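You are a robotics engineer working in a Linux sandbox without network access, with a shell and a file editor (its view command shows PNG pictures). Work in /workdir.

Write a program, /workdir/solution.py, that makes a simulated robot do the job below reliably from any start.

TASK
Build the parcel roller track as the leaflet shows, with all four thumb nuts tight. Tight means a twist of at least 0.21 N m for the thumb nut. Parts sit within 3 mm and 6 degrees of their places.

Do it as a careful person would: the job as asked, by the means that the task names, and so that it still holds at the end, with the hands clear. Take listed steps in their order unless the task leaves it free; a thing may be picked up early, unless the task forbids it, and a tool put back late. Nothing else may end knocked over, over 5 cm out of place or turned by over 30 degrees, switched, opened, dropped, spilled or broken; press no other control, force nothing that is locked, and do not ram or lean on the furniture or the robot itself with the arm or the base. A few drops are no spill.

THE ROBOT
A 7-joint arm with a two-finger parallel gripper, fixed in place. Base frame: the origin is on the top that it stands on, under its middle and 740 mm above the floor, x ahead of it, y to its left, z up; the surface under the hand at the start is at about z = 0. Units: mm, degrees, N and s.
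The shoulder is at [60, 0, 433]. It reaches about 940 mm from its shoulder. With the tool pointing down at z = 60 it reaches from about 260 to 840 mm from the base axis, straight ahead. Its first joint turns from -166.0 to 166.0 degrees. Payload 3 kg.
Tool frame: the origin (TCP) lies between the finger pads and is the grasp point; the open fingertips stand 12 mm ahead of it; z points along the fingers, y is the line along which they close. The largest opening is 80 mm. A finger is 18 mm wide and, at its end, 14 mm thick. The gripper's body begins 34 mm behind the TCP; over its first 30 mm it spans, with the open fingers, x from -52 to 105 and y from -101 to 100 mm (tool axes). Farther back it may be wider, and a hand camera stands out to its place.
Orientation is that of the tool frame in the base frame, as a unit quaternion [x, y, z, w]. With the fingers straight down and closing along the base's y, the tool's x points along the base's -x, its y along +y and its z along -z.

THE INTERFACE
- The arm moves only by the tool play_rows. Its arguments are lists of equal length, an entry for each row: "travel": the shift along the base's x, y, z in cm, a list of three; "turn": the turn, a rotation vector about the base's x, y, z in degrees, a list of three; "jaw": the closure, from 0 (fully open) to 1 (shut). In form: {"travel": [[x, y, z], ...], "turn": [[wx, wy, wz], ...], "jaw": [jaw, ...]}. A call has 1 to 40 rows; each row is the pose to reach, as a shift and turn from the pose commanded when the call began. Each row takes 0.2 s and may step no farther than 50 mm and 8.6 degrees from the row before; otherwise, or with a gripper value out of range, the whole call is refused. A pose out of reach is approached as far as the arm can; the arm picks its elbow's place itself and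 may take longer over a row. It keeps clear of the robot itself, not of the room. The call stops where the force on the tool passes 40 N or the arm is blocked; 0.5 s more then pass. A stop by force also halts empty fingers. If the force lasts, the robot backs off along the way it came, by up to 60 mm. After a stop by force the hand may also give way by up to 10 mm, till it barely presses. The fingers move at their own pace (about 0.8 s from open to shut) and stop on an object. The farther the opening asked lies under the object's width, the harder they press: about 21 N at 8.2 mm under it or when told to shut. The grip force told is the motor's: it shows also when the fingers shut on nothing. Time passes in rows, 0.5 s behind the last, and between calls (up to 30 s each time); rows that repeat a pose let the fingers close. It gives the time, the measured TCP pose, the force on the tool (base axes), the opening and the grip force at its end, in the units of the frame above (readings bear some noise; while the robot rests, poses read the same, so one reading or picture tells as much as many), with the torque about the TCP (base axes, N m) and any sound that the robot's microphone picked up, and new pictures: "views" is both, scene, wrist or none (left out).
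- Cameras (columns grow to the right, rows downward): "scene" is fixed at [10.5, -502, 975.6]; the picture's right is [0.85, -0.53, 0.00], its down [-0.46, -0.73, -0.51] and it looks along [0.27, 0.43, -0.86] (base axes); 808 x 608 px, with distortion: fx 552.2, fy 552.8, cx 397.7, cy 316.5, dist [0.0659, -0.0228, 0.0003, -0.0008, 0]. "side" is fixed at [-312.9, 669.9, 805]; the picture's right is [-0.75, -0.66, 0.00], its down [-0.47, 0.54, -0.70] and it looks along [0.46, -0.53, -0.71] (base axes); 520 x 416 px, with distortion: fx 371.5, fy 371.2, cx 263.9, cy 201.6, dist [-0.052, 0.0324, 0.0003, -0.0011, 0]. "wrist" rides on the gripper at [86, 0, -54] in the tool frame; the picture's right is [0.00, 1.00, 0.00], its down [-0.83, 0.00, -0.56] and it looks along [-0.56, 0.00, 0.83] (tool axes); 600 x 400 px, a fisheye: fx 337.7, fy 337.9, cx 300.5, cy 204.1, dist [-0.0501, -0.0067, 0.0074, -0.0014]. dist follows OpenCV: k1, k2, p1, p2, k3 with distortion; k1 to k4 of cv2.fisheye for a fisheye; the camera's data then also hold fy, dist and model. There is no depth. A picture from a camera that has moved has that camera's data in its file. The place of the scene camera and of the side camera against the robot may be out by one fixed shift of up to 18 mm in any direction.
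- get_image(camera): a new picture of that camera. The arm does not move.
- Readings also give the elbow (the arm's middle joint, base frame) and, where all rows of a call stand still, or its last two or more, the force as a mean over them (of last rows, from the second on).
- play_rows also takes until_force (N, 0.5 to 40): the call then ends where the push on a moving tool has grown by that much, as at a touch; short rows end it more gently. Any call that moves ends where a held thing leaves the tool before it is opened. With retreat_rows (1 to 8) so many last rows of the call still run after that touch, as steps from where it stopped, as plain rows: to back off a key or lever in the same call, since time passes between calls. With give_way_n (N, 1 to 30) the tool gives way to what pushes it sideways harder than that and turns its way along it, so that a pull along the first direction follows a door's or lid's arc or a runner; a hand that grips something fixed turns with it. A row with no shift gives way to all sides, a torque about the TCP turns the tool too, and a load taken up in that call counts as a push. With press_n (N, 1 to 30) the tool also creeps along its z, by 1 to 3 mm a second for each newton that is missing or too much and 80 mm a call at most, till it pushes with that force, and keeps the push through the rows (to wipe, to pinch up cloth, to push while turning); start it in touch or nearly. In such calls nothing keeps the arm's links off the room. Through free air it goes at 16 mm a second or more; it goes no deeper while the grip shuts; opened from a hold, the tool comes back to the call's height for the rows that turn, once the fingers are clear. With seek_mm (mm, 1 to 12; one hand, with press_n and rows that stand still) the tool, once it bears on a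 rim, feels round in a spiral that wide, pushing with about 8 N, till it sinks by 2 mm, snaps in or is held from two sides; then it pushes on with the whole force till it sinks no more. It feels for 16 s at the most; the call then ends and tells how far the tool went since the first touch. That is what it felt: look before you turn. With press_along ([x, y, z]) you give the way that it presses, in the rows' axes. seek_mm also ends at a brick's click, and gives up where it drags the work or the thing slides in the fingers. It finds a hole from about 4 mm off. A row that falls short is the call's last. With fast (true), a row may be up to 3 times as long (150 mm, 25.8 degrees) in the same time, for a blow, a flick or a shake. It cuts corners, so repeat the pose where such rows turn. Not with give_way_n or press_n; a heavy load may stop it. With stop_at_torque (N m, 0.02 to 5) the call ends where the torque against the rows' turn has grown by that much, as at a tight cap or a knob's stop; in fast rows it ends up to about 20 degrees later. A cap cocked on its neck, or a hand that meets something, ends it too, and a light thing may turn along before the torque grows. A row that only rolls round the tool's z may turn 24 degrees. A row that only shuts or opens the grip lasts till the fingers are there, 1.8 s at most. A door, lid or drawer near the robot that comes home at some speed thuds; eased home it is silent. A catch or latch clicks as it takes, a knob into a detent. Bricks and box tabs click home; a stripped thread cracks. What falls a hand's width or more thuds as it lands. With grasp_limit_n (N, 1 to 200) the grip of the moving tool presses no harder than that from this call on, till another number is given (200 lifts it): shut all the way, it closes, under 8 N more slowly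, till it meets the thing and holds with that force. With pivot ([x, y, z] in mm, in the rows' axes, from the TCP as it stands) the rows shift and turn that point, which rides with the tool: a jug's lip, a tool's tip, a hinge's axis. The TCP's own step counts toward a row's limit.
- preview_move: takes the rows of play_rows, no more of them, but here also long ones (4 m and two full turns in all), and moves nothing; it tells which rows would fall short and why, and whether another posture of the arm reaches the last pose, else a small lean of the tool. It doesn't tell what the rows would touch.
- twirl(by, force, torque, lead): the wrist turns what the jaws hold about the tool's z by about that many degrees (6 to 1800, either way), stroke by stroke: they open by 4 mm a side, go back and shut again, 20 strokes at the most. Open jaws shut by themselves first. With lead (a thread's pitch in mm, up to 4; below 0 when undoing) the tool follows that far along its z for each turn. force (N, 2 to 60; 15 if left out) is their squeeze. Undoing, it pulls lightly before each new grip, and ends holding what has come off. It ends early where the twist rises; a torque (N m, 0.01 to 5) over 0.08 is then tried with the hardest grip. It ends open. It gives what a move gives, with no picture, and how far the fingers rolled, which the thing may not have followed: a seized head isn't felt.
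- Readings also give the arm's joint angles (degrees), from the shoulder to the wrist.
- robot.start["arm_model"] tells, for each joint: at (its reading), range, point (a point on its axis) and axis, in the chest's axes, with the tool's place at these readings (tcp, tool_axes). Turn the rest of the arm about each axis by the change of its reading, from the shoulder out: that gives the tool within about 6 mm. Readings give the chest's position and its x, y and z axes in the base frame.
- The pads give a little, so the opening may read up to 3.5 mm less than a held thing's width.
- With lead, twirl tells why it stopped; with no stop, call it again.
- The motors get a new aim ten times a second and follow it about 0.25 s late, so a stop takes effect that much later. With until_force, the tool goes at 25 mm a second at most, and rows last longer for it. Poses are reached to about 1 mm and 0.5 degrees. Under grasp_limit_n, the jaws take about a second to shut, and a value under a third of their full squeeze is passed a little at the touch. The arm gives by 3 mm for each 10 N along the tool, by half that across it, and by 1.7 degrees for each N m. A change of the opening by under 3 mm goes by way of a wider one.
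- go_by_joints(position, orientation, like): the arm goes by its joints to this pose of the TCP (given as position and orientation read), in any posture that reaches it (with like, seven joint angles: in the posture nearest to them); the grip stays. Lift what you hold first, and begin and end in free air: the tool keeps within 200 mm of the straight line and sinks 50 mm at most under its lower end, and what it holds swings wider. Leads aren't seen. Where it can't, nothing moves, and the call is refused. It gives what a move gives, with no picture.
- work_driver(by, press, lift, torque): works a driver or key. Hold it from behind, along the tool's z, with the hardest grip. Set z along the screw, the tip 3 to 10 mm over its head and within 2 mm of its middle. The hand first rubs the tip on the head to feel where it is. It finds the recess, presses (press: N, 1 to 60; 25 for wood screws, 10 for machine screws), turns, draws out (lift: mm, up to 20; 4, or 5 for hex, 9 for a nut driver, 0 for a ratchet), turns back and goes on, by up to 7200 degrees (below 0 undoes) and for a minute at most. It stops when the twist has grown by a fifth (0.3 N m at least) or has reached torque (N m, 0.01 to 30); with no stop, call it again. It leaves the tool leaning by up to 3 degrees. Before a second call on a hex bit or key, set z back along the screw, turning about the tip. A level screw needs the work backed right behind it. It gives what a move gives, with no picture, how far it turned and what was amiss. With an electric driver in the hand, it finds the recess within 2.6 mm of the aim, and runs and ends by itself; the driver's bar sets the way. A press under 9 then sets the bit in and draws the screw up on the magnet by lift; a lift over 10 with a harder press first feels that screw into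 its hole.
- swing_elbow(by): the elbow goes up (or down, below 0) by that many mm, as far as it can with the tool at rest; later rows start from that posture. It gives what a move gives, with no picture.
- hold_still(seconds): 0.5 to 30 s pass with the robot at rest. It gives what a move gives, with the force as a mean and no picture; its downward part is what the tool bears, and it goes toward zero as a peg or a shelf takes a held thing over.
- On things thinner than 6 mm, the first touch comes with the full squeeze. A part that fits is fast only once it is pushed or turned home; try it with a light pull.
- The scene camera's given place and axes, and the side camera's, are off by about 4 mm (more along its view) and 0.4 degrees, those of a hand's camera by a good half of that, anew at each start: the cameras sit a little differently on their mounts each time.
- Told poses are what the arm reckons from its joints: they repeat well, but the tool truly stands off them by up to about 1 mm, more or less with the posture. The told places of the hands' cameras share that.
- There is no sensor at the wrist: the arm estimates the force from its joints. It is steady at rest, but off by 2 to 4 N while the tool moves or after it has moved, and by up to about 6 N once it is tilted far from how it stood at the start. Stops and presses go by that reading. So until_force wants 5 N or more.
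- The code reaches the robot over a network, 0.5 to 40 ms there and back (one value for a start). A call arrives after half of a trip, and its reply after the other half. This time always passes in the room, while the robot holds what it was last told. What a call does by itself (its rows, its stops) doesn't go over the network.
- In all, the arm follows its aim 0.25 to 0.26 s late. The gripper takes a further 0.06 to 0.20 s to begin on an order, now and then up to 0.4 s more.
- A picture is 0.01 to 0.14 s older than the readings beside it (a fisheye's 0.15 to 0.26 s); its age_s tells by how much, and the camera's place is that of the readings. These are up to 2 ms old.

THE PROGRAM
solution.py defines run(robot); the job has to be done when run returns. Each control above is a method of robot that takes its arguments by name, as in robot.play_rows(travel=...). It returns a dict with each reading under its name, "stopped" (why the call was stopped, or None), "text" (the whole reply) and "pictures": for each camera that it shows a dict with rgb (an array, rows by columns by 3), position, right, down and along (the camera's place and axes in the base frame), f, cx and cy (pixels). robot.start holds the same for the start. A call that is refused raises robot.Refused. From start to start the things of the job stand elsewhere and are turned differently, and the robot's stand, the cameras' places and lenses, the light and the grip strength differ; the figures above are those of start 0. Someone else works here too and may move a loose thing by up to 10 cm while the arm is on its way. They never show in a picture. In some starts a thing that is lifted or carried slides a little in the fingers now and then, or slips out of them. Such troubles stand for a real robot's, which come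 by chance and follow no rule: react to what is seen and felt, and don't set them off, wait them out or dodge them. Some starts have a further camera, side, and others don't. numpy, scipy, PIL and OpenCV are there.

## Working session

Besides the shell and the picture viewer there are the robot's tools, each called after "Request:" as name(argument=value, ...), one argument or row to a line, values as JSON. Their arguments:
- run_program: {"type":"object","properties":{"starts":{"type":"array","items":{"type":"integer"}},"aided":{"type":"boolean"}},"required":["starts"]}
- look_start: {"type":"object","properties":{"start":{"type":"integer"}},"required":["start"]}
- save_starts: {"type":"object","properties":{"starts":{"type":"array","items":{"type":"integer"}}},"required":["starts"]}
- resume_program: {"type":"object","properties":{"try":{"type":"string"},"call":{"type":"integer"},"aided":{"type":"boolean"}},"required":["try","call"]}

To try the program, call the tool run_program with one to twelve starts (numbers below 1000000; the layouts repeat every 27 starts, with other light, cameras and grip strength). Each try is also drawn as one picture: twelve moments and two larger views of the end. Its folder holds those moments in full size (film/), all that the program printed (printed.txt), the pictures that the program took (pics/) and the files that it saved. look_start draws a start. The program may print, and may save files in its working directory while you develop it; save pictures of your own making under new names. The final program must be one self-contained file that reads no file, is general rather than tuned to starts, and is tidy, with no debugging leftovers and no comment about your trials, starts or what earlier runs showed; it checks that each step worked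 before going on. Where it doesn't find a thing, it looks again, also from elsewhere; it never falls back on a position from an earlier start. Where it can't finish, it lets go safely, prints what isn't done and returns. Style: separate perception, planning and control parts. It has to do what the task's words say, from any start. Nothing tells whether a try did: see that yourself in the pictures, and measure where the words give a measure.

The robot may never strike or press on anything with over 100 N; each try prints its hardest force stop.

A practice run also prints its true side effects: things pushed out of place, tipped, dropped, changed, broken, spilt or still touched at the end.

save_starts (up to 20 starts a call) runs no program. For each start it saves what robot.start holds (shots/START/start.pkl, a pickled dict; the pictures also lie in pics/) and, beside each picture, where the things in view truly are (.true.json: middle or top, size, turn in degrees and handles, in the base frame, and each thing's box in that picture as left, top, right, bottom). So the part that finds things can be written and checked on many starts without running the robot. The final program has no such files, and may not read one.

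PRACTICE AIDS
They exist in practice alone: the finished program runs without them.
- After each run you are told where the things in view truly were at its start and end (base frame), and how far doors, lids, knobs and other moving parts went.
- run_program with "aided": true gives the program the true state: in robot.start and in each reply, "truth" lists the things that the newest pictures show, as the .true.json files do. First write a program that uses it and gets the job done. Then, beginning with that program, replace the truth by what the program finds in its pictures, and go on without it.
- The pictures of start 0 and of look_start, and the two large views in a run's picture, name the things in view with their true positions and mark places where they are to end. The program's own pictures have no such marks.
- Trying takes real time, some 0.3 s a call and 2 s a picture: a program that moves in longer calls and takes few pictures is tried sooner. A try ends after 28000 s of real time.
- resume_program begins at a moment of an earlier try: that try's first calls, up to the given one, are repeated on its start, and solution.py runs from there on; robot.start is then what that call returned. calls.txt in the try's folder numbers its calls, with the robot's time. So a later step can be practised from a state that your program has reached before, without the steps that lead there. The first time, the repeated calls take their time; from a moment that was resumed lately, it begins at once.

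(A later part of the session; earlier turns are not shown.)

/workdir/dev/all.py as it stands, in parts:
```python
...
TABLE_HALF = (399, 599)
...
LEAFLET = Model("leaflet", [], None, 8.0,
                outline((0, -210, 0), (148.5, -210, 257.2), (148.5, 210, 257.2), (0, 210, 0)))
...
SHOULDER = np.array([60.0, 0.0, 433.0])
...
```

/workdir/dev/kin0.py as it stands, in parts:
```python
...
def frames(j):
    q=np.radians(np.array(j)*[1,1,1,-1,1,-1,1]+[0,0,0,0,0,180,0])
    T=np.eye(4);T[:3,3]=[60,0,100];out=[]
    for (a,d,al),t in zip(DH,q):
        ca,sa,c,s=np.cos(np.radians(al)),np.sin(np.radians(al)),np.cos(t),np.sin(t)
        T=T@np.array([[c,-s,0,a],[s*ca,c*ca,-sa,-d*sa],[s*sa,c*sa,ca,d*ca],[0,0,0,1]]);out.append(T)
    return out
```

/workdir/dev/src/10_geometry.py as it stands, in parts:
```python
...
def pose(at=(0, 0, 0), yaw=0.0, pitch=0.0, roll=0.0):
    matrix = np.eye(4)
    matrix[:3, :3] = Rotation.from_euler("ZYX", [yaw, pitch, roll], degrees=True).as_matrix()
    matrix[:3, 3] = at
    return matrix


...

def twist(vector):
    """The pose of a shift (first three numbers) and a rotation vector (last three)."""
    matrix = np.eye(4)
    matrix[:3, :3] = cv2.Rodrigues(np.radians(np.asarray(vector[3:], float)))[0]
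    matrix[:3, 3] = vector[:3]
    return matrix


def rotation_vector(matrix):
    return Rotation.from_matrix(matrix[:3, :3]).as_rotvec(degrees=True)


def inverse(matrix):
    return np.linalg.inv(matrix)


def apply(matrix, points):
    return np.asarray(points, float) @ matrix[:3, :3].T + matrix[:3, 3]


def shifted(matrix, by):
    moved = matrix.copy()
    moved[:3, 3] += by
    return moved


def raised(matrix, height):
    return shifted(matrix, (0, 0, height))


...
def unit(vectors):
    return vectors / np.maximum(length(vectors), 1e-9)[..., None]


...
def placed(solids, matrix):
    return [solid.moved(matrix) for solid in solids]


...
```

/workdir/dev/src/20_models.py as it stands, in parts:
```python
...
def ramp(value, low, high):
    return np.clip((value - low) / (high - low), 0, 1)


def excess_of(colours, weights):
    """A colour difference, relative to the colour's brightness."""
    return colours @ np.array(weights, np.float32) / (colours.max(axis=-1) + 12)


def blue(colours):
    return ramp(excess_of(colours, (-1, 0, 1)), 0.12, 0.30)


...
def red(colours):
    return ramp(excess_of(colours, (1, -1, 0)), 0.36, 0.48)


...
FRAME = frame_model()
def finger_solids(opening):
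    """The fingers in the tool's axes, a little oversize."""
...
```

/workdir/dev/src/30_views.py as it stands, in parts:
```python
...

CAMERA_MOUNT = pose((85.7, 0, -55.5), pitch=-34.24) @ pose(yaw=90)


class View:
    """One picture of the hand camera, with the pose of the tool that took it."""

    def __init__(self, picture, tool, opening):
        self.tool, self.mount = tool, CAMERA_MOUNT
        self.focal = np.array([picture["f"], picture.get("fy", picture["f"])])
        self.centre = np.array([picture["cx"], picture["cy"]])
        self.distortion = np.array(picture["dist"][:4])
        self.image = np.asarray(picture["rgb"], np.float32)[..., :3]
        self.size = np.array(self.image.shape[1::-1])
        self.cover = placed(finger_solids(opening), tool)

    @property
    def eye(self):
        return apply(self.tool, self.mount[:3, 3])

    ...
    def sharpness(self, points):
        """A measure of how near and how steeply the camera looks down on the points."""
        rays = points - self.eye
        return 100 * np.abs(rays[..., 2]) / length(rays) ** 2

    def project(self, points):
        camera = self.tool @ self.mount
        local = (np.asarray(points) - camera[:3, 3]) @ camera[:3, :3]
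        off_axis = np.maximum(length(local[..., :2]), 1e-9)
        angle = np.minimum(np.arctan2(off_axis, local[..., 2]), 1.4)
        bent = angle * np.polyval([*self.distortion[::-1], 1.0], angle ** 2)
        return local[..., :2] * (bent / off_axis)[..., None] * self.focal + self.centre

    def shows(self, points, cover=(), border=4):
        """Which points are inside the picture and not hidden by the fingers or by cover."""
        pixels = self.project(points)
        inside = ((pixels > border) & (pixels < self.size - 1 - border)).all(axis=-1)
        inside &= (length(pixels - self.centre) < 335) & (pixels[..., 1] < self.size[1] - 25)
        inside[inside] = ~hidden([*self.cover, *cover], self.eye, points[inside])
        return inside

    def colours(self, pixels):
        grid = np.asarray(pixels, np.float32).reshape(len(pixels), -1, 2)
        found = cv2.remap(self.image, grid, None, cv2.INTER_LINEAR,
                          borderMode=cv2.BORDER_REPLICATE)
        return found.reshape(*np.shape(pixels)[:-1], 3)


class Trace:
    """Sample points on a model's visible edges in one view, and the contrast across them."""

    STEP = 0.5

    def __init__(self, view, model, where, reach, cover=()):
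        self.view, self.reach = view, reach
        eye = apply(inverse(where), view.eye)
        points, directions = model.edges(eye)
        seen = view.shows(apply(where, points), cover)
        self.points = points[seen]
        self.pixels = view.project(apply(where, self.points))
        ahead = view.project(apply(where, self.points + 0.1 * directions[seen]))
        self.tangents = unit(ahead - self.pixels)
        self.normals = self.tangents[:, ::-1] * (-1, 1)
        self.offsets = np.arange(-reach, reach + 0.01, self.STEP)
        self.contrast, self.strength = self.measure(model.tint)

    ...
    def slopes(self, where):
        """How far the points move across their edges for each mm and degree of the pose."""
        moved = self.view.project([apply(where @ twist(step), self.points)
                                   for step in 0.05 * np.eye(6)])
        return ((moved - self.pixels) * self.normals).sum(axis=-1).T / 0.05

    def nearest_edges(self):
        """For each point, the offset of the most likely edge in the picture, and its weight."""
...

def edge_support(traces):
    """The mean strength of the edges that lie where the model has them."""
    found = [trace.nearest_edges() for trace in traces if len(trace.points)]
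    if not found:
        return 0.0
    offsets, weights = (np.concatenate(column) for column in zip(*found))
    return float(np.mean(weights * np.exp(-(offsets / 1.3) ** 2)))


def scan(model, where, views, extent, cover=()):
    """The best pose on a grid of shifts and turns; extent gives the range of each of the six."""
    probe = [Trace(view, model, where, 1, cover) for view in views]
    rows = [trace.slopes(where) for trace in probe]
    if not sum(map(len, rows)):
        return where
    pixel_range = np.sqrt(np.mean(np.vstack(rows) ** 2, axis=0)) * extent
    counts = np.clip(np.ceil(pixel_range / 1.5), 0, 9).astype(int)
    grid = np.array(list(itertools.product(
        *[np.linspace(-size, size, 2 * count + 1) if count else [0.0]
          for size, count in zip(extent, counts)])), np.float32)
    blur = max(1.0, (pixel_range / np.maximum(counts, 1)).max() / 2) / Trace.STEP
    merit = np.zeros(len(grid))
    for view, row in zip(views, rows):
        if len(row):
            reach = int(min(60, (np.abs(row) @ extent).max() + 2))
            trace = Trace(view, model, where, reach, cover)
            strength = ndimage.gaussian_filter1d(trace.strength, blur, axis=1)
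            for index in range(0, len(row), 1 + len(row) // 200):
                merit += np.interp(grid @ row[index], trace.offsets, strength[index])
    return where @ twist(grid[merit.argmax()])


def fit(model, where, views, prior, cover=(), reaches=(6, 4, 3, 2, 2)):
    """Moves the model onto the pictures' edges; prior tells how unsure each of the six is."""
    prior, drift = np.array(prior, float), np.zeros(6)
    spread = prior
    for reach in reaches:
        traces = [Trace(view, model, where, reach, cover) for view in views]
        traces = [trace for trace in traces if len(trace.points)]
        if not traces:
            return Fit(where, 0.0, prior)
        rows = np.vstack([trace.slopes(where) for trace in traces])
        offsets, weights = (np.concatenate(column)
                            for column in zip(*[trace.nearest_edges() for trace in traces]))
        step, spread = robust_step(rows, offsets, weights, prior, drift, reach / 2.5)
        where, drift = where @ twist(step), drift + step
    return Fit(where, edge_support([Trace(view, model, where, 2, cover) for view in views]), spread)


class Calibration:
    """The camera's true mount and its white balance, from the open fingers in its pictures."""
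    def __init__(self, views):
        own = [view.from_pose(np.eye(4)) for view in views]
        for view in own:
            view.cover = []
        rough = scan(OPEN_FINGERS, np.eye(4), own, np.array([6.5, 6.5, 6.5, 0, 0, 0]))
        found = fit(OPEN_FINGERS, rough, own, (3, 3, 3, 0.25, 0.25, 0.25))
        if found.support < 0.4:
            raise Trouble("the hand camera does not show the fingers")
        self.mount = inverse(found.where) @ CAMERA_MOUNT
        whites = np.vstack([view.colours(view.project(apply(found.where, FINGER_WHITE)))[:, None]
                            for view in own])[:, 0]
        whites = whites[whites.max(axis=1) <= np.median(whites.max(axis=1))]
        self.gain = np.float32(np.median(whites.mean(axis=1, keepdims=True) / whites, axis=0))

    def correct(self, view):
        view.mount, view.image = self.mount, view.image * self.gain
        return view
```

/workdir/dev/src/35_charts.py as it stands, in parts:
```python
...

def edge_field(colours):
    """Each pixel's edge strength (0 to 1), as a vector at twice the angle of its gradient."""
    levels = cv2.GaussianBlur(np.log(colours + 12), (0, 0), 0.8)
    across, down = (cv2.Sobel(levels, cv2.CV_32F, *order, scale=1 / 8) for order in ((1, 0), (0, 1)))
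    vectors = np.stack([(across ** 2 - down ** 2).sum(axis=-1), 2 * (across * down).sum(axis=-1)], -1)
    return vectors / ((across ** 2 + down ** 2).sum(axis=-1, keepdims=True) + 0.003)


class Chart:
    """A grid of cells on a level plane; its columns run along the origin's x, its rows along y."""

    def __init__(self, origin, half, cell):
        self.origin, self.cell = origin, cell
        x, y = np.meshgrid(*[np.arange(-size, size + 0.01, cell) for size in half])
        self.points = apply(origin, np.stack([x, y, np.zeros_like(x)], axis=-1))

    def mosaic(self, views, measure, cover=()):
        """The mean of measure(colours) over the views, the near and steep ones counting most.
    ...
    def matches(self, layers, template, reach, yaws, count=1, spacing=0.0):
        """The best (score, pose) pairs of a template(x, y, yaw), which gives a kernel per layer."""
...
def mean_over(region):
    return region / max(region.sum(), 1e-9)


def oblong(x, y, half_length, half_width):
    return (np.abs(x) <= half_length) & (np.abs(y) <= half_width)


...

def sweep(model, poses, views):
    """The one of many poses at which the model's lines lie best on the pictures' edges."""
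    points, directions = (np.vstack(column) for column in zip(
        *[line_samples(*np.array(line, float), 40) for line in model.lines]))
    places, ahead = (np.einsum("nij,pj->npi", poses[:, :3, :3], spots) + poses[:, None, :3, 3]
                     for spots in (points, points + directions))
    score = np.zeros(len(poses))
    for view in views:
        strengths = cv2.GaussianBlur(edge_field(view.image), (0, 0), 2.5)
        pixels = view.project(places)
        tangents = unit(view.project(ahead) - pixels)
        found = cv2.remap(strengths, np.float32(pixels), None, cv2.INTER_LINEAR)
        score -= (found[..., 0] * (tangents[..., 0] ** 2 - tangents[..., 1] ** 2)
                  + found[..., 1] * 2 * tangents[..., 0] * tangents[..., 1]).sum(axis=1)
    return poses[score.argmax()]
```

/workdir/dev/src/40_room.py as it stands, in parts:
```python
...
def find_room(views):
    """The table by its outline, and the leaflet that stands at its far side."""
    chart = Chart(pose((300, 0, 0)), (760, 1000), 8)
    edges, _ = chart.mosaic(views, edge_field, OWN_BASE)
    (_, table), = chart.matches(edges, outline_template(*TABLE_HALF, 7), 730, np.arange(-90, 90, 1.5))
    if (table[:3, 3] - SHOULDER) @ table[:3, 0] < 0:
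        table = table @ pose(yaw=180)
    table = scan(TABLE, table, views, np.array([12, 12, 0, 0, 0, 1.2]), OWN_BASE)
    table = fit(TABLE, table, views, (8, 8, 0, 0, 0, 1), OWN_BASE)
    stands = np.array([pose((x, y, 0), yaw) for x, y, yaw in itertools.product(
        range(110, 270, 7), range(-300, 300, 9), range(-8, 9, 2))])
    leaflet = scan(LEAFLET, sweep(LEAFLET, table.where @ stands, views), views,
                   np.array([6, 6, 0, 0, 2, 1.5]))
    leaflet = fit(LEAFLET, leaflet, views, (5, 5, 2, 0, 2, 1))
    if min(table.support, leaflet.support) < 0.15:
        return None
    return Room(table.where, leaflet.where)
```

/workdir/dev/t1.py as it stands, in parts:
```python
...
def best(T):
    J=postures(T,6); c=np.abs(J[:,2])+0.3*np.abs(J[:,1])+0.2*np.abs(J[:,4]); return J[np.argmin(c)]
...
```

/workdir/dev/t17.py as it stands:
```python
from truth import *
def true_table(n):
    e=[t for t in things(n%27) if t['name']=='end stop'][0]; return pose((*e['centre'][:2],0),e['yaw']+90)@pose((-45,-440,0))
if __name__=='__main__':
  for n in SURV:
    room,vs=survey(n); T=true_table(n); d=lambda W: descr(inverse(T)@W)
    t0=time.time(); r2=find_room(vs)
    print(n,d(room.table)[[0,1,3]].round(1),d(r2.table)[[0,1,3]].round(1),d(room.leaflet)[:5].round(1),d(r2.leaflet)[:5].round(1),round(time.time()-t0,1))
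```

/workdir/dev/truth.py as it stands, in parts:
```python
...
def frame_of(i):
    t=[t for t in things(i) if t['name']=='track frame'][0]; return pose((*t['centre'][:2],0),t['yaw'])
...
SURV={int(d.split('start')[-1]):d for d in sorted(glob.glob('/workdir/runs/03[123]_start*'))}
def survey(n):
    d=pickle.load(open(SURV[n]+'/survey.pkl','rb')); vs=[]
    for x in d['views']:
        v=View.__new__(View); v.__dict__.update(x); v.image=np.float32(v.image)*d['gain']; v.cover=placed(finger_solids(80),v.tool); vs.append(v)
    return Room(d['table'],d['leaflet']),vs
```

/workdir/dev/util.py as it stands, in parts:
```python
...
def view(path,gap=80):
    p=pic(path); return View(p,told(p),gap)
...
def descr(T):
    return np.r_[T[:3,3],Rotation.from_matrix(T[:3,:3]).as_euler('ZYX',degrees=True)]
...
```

View /workdir/v/a.png

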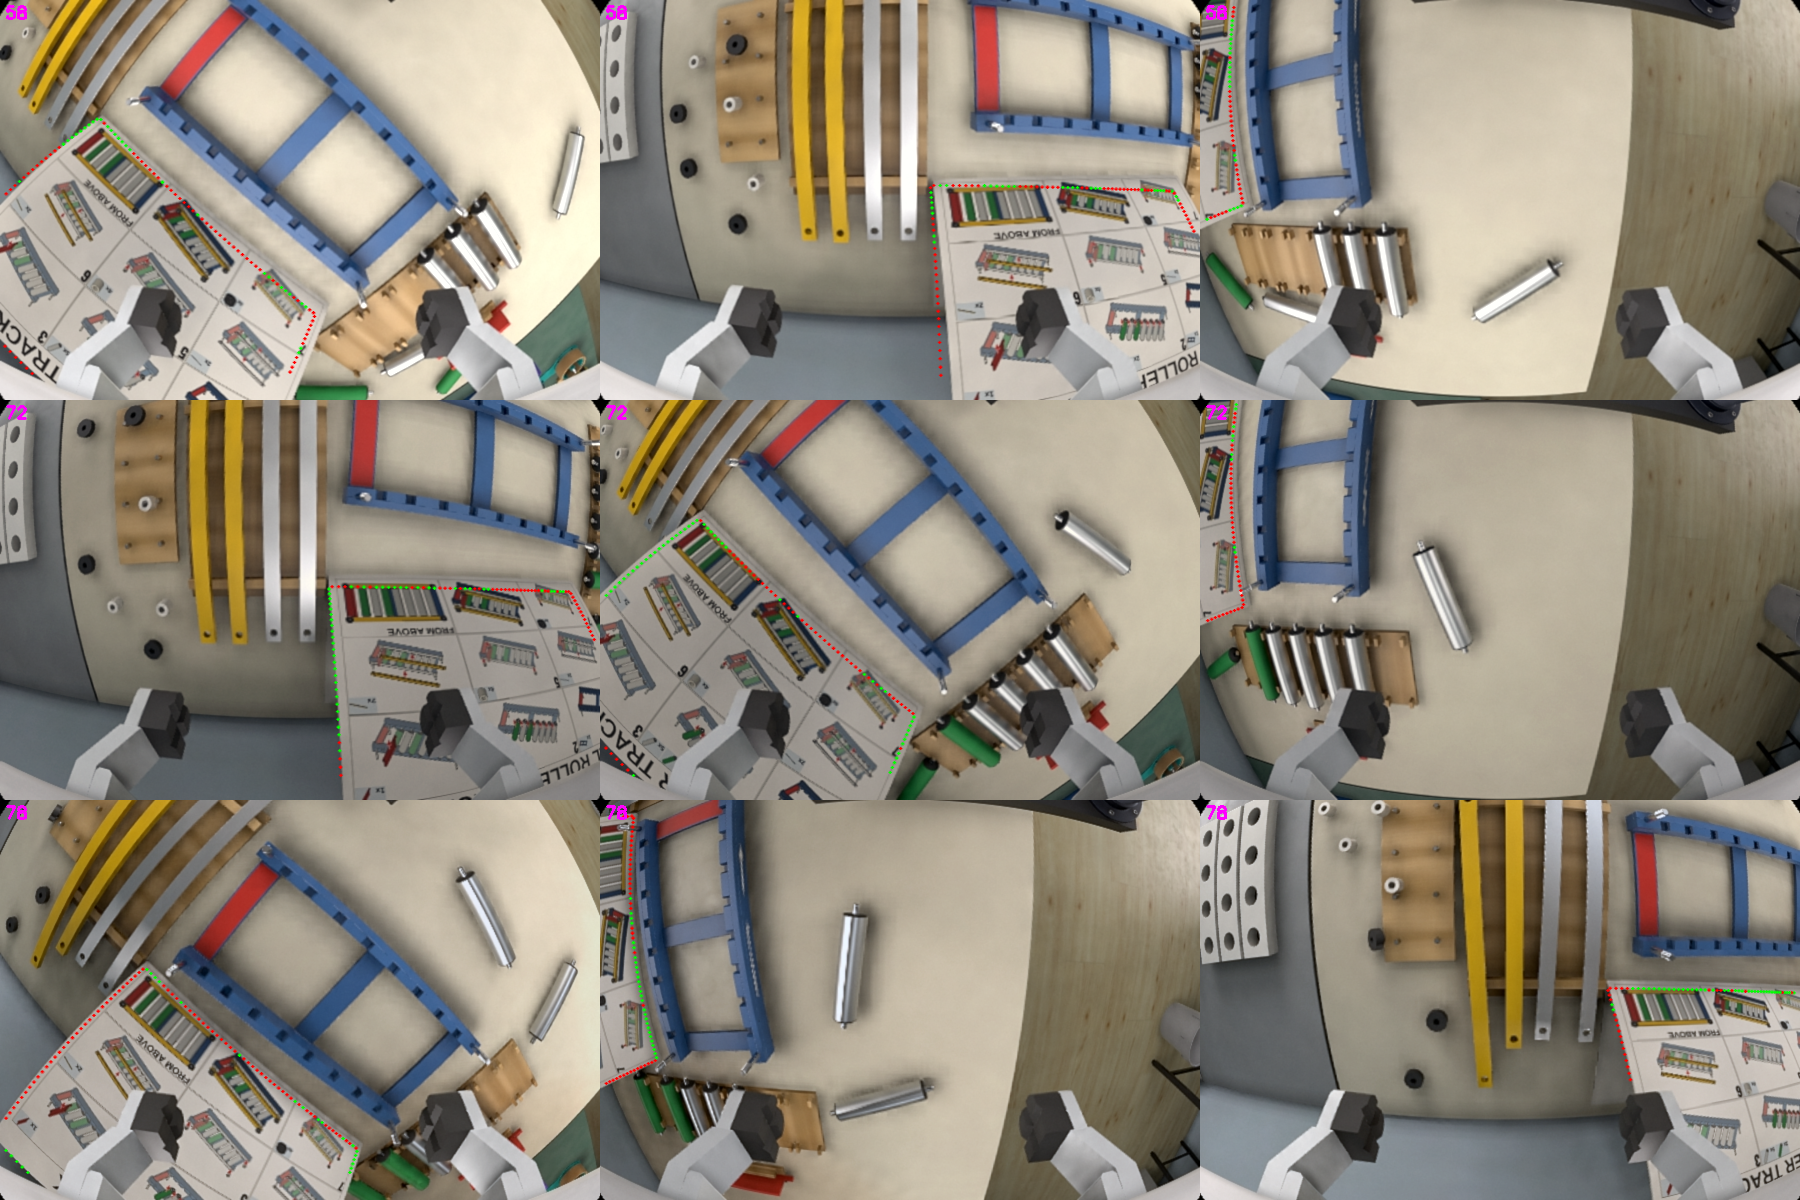

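```bash
cd /workdir/dev
python3 - <<'E'
p='src/30_views.py'; s=open(p).read()
a=s.index('def scan(model'); b=s.index('def fit(model')
s=s[:a]+'''def alignment(view, points, directions, poses, blur, tint=None):
    """For each of many poses, how well some points on a model's edges lie on the picture's."""
    def pixels_of(spots, frames):
        return view.project(spots @ frames[..., :3, :3].swapaxes(-1, -2) + frames[..., None, :3, 3])

    pixels = pixels_of(points, poses)
    tangents = unit(pixels_of(points + directions, poses) - pixels)
    found = cv2.remap(view.edges(blur, tint), np.float32(pixels), None, cv2.INTER_LINEAR)
    return (found[..., 0] * (tangents[..., 1] ** 2 - tangents[..., 0] ** 2)
            - found[..., 1] * 2 * tangents[..., 0] * tangents[..., 1]).sum(axis=1)


def scan(model, where, views, extent, cover=()):
    """The best pose on a grid of shifts and turns; extent gives the range of each of the six."""
    traces = visible_traces(model, where, views, 1, cover)
    if not traces:
        return where
    rows = np.vstack([trace.slopes(where) for trace in traces])
    pixel_range = np.percentile(np.abs(rows), 97, axis=0) * extent
    for stride in (2, 3, 4, 6, 9, 14, 20):
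        counts = np.ceil(pixel_range / stride).astype(int)
        if np.prod(2 * counts + 1) < 1500:
            break
    poses = where @ twist(np.array(list(itertools.product(
        *[np.linspace(-size, size, 2 * count + 1) for size, count in zip(extent, counts)]))))
    merit = 0.0
    for trace in traces:
        some = slice(None, None, 1 + len(rows) // 300)
        merit += alignment(trace.view, trace.points[some], trace.directions[some], poses,
                           stride / 2, model.tint)
    return poses[merit.argmax()]


'''+s[b:]
s=s.replace('''        traces = [Trace(view, model, where, reach, cover) for view in views]
        traces = [trace for trace in traces if len(trace.points)]
''','''        traces = visible_traces(model, where, views, reach, cover)
''')
s=s.replace('''edge_support([Trace(view, model, where, 2, cover) for view in views]), spread)''','''edge_support(model, where, views, cover), spread)''')
a=s.index('def edge_support'); b=s.index('def alignment')
s=s[:a]+'''def visible_traces(model, where, views, reach, cover):
    traces = [Trace(view, model, where, reach, cover) for view in views]
    return [trace for trace in traces if len(trace.points)]


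def edge_support(model, where, views, cover=()):
    """The mean strength of the edges that lie where the model has them."""
    found = [trace.nearest_edges() for trace in visible_traces(model, where, views, 2, cover)]
    if not found:
        return 0.0
    offsets, weights = (np.concatenate(column) for column in zip(*found))
    return float(np.mean(weights * np.exp(-(offsets / 1.3) ** 2)))


'''+s[b:]
s=s.replace('''        self.points = points[seen]
''','''        self.points, self.directions = points[seen], directions[seen]
''').replace('self.points + 0.1 * directions[seen]','self.points + 0.1 * self.directions')
s=s.replace('''        moved = self.view.project([apply(where @ twist(step), self.points)
                                   for step in 0.05 * np.eye(6)])''','''        moved = self.view.project([apply(where @ step, self.points) for step in SMALL_STEPS])''')
s=s.replace('''@ pose(yaw=90)

''','''@ pose(yaw=90)
SMALL_STEPS = twist(0.05 * np.eye(6))


def edge_field(colours):
    """Each pixel's edge strength (0 to 1), as a vector at twice the angle of its gradient."""
    levels = cv2.GaussianBlur(np.log(colours + 12), (0, 0), 0.8)
    across, down = (cv2.Sobel(levels, cv2.CV_32F, *order, scale=1 / 8) for order in ((1, 0), (0, 1)))
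    vectors = np.stack([(across ** 2 - down ** 2).sum(axis=-1), 2 * (across * down).sum(axis=-1)], -1)
    return vectors / ((across ** 2 + down ** 2).sum(axis=-1, keepdims=True) + 0.003)

''',1)
s=s.replace('''        self.cover = placed(finger_solids(opening), tool)

''','''        self.cover = placed(finger_solids(opening), tool)
        self.fields = {}

''',1)
s=s.replace('''        return found.reshape(*np.shape(pixels)[:-1], 3)
''','''        return found.reshape(*np.shape(pixels)[:-1], 3)

    def edges(self, blur, tint=None):
        """The picture's edge field; with a tint, the edges of other colours count for less."""
        if tint not in self.fields:
            near = 1.0 if tint is None else cv2.dilate(tint(self.image), np.ones((5, 5)))[..., None]
            self.fields[tint] = edge_field(self.image) * (0.15 + 0.85 * near)
        return cv2.GaussianBlur(self.fields[tint], (0, 0), blur)
''')
s=s.replace('''        view.mount, view.image = self.mount, view.image * self.gain
''','''        view.mount, view.image, view.fields = self.mount, view.image * self.gain, {}
''')
s=s.replace("np.array([6.5, 6.5, 6.5, 0, 0, 0])","(6.5, 6.5, 6.5, 0, 0, 0)")
open(p,'w').write(s)

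p='src/10_geometry.py'; s=open(p).read()
a=s.index('def twist'); b=s.index('def rotation_vector')
s=s[:a]+'''def twist(vectors):
    """The poses of shifts (first three numbers) and rotation vectors (last three)."""
    vectors = np.asarray(vectors, float)
    matrices = np.tile(np.eye(4), (*vectors.shape[:-1], 1, 1))
    matrices[..., :3, :3] = Rotation.from_rotvec(vectors[..., 3:], degrees=True).as_matrix()
    matrices[..., :3, 3] = vectors[..., :3]
    return matrices


'''+s[b:]
open(p,'w').write(s)

p='src/35_charts.py'; s=open(p).read()
a=s.index('def edge_field'); b=s.index('class Chart'); s=s[:a]+s[b:]
s=s[:s.index('def sweep')]
open(p,'w').write(s)

p='src/40_room.py'; s=open(p).read()
s=s.replace('np.array([12, 12, 0, 0, 0, 1.2])','(12, 12, 0, 0, 0, 1.2)')
a=s.index('    stands = '); b=s.index('    leaflet = fit')
s=s[:a]+'''    stands = table.where @ twist([(x, y, 3, 0, 0, yaw) for x, y, yaw in itertools.product(
        range(110, 270, 7), range(-300, 300, 9), range(-8, 9, 2))])
    points, directions = (column[::5] for column in LEAFLET.edges(SHOULDER))
    merit = sum(alignment(view, points, directions, stands, 2.5) for view in views)
    leaflet = scan(LEAFLET, stands[merit.argmax()], views, (6, 6, 0, 0, 2, 1.5))
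'''+s[b:]
s+='''def frame_template(x, y, yaw):
    """The frame from above, to be matched on a blue and a red layer."""
    rails = oblong(x, np.abs(y) - 78, 185, 11)
    blue_bars, red_bar = oblong(np.abs(x + 82.5) - 82.5, y, 13, 62), oblong(x - 165, y, 13, 62)
    around = oblong(x, y, 205, 110) & ~rails & ~blue_bars
    return (mean_over(rails | blue_bars) - mean_over(around), 0.4 * mean_over(red_bar))


def find_frame(room, views):
    chart = Chart(raised(room.table, 22), TABLE_HALF, 5)
    layers, _ = chart.mosaic(views, lambda colours: np.dstack([blue(colours), red(colours)]),
                             room.cover)
    (score, where), = chart.matches(layers, frame_template, 235, range(0, 360, 3))
    if score < 0.45:
        return None
    where = shifted(where, (0, 0, -where[2, 3]))
    return measure_frame(where, best_views(views, where, 4, room.cover), 6, room.cover).where


def measure_frame(where, views, doubt, cover):
    """The frame's pose on the table, which is known to within about doubt."""
    where = scan(FRAME, where, views, (doubt, doubt, 0, 0, 0, doubt / 3), cover)
    return fit(FRAME, where, views, (2, 2, 0, 0, 0, 0.7), cover, (4, 3, 2, 2))


def best_views(views, where, count, cover=()):
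    """The views that show a place best."""
    points = apply(where, [(-8, 0, 0), (8, 0, 0), (0, -8, 0), (0, 8, 0), (0, 0, 8)]) + (0, 0, 3)
    merits = np.array([(view.shows(points, cover) * view.sharpness(points)).mean() for view in views])
    return [views[index] for index in np.argsort(-merits)[:count] if merits[index] > 0.35 * merits.max()]


'''
open(p,'w').write(s)

p='src/20_models.py'; s=open(p).read()
s=s.replace("ramp(excess_of(colours, (-1, 0, 1)), 0.12, 0.30)","ramp(excess_of(colours, (-1, 0, 1)), 0.2, 0.36)")
open(p,'w').write(s)
E
sed -i 's/v.cover=placed(finger_solids(80),v.tool); vs.append(v)/v.cover=placed(finger_solids(80),v.tool); v.fields={}; vs.append(v)/' truth.py
cat > t19.py <<'E'
from t17 import *
out={}
for n in SURV:
    r0,vs=survey(n); t0=time.time(); room=find_room(vs); t1=time.time(); F=find_frame(room,vs); t2=time.time()
    for v in vs: v.fields={}
    m=vs[0].mount; c=Calibration(vs[:5]); 
    print(n,descr(inverse(true_table(n))@room.leaflet)[:4].round(1),descr(inverse(frame_of(n%27))@F)[[0,1,3]].round(2),round(edge_support(FRAME,F,best_views(vs,F,4)),2),(c.mount-m)[:3,3].round(1),round(t1-t0,1),round(t2-t1,1),round(time.time()-t2,1))
    out[n]=(room.table,room.leaflet,F)
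pickle.dump(out,open('rooms2.pkl','wb'))
E
python3 t19.py
```

```text
54 [196.9  -5.1   5.5   0. ] [ 0.25 -1.09 -0.07] 0.48 [ 1.3  2.7 -3.4] 3.8 1.1 0.3
55 [195.9  -4.9   6.4   0. ] [ 0.17 -0.64 -0.27] 0.53 [0.7 1.  0.6] 3.6 1.2 0.3
56 [196.4  -5.6   5.5  -0.1] [ 0.81 -1.    0.21] 0.45 [ 1.9  0.8 -4.2] 3.6 1.1 0.3
57 [197.2  -4.9   5.1   0.1] [ 0.26 -0.39  0.08] 0.52 [-1.9 -0.8  0.1] 3.6 1.1 0.2
58 [175.8  -2.9   2.3   2.6] [ 1.1  -0.02 -0.28] 0.51 [ 1.9 -0.9 -1. ] 3.4 1.1 0.2
59 [196.8  -4.4   5.3   0.1] [-0.35 -0.44  0.09] 0.54 [-0.3 -0.1  0.6] 3.3 1.1 0.2
60 [195.   -5.5   6.4   0.1] [ 1.65 -0.08  0.49] 0.47 [-1.2 -0.8  3. ] 3.6 1.2 0.2
61 [196.5  -4.5   5.6  -0.1] [ 0.63 -1.07  0.43] 0.49 [ 0.6 -2.2 -0. ] 3.5 1.1 0.3
62 [196.1  -4.2   5.3   0.1] [-0.46 -0.31 -0.19] 0.53 [-2.1  3.   2. ] 3.5 1.2 0.3
63 [196.7  -5.5   6.6   0. ] [ 0.79  0.41 -0.34] 0.52 [-2.2 -0.6  1.9] 3.5 1.1 0.3
64 [196.3  -4.7   6.    0.1] [ 0.52 -0.26  0.01] 0.47 [ 1.   0.  -2.1] 3.5 1.2 0.3
65 [196.7  -4.9   5.7   0. ] [ 0.23 -0.24  0.05] 0.48 [-1.6 -1.9 -1.5] 3.5 1.2 0.2
66 [196.6  -5.3   5.5  -0.1] [ 0.48 -0.27 -0.27] 0.57 [ 0.6 -1.8 -4. ] 3.5 1.2 0.3
67 [196.6  -6.1   5.7  -0.2] [ 1.25 -0.11 -0.35] 0.51 [-1.  -2.4  3.7] 3.5 1.2 0.2
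68 [196.8  -4.9   5.8  -0.1] [ 0.11 -0.5   0.05] 0.44 [ 1.6  2.9 -2.2] 3.6 1.2 0.2
69 [197.4  -5.3   4.9   0.1] [-0.59  0.07 -0.14] 0.53 [ 2.8 -0.4 -0.1] 3.6 1.1 0.3
70 [196.7  -6.    6.5  -0.1] [0.92 0.48 0.31] 0.49 [-2.1 -0.9 -1.6] 3.5 1.1 0.3
71 [195.9  -5.3   6.1   0. ] [-1.41  0.78 -0.01] 0.42 [ 0.4 -0.5 -5.1] 3.9 1.2 0.2
72 [175.2  -6.4   1.5   0.4] [ 0.18 -0.5   0.07] 0.55 [0.  1.8 0.2] 3.4 1.1 0.2
73 [197.3  -5.4   4.9  -0.1] [-0.01  0.34 -0.18] 0.44 [-4.6 -1.   2.2] 3.5 1.2 0.2
74 [195.1  -6.7   7.1  -0.2] [ 2.15 -1.25  0.18] 0.42 [ 1.3 -1.8 -4.8] 3.8 1.2 0.3
75 [196.6  -5.5   7.   -0.2] [ 0.87 -0.4   0.26] 0.55 [-1.1 -0.4  1.8] 3.7 1.1 0.2
76 [191.6  -9.2   7.1  -0.7] [ 5.77  1.62 -0.31] 0.27 [-3.1  6.8 -4.4] 3.6 1.3 0.2
77 [195.5  -5.7   7.2   0. ] [ 1.45  0.13 -0.01] 0.54 [ 0.3  1.8 -0.9] 3.6 1.1 0.2
78 [185.1  -6.9   5.4   0.3] [ 1.22 -0.37  0.14] 0.53 [ 1.6  0.3 -2.4] 3.6 1.1 0.3
79 [197.1  -5.1   5.6  -0. ] [-0.52  0.31  0.16] 0.49 [ 2.3 -1.2  1.3] 3.6 1.2 0.2
80 [197.8  -5.6   4.8  -0.2] [ 0.36  0.52 -0.21] 0.47 [-1.9  1.4  0.3] 3.7 1.2 0.3
```

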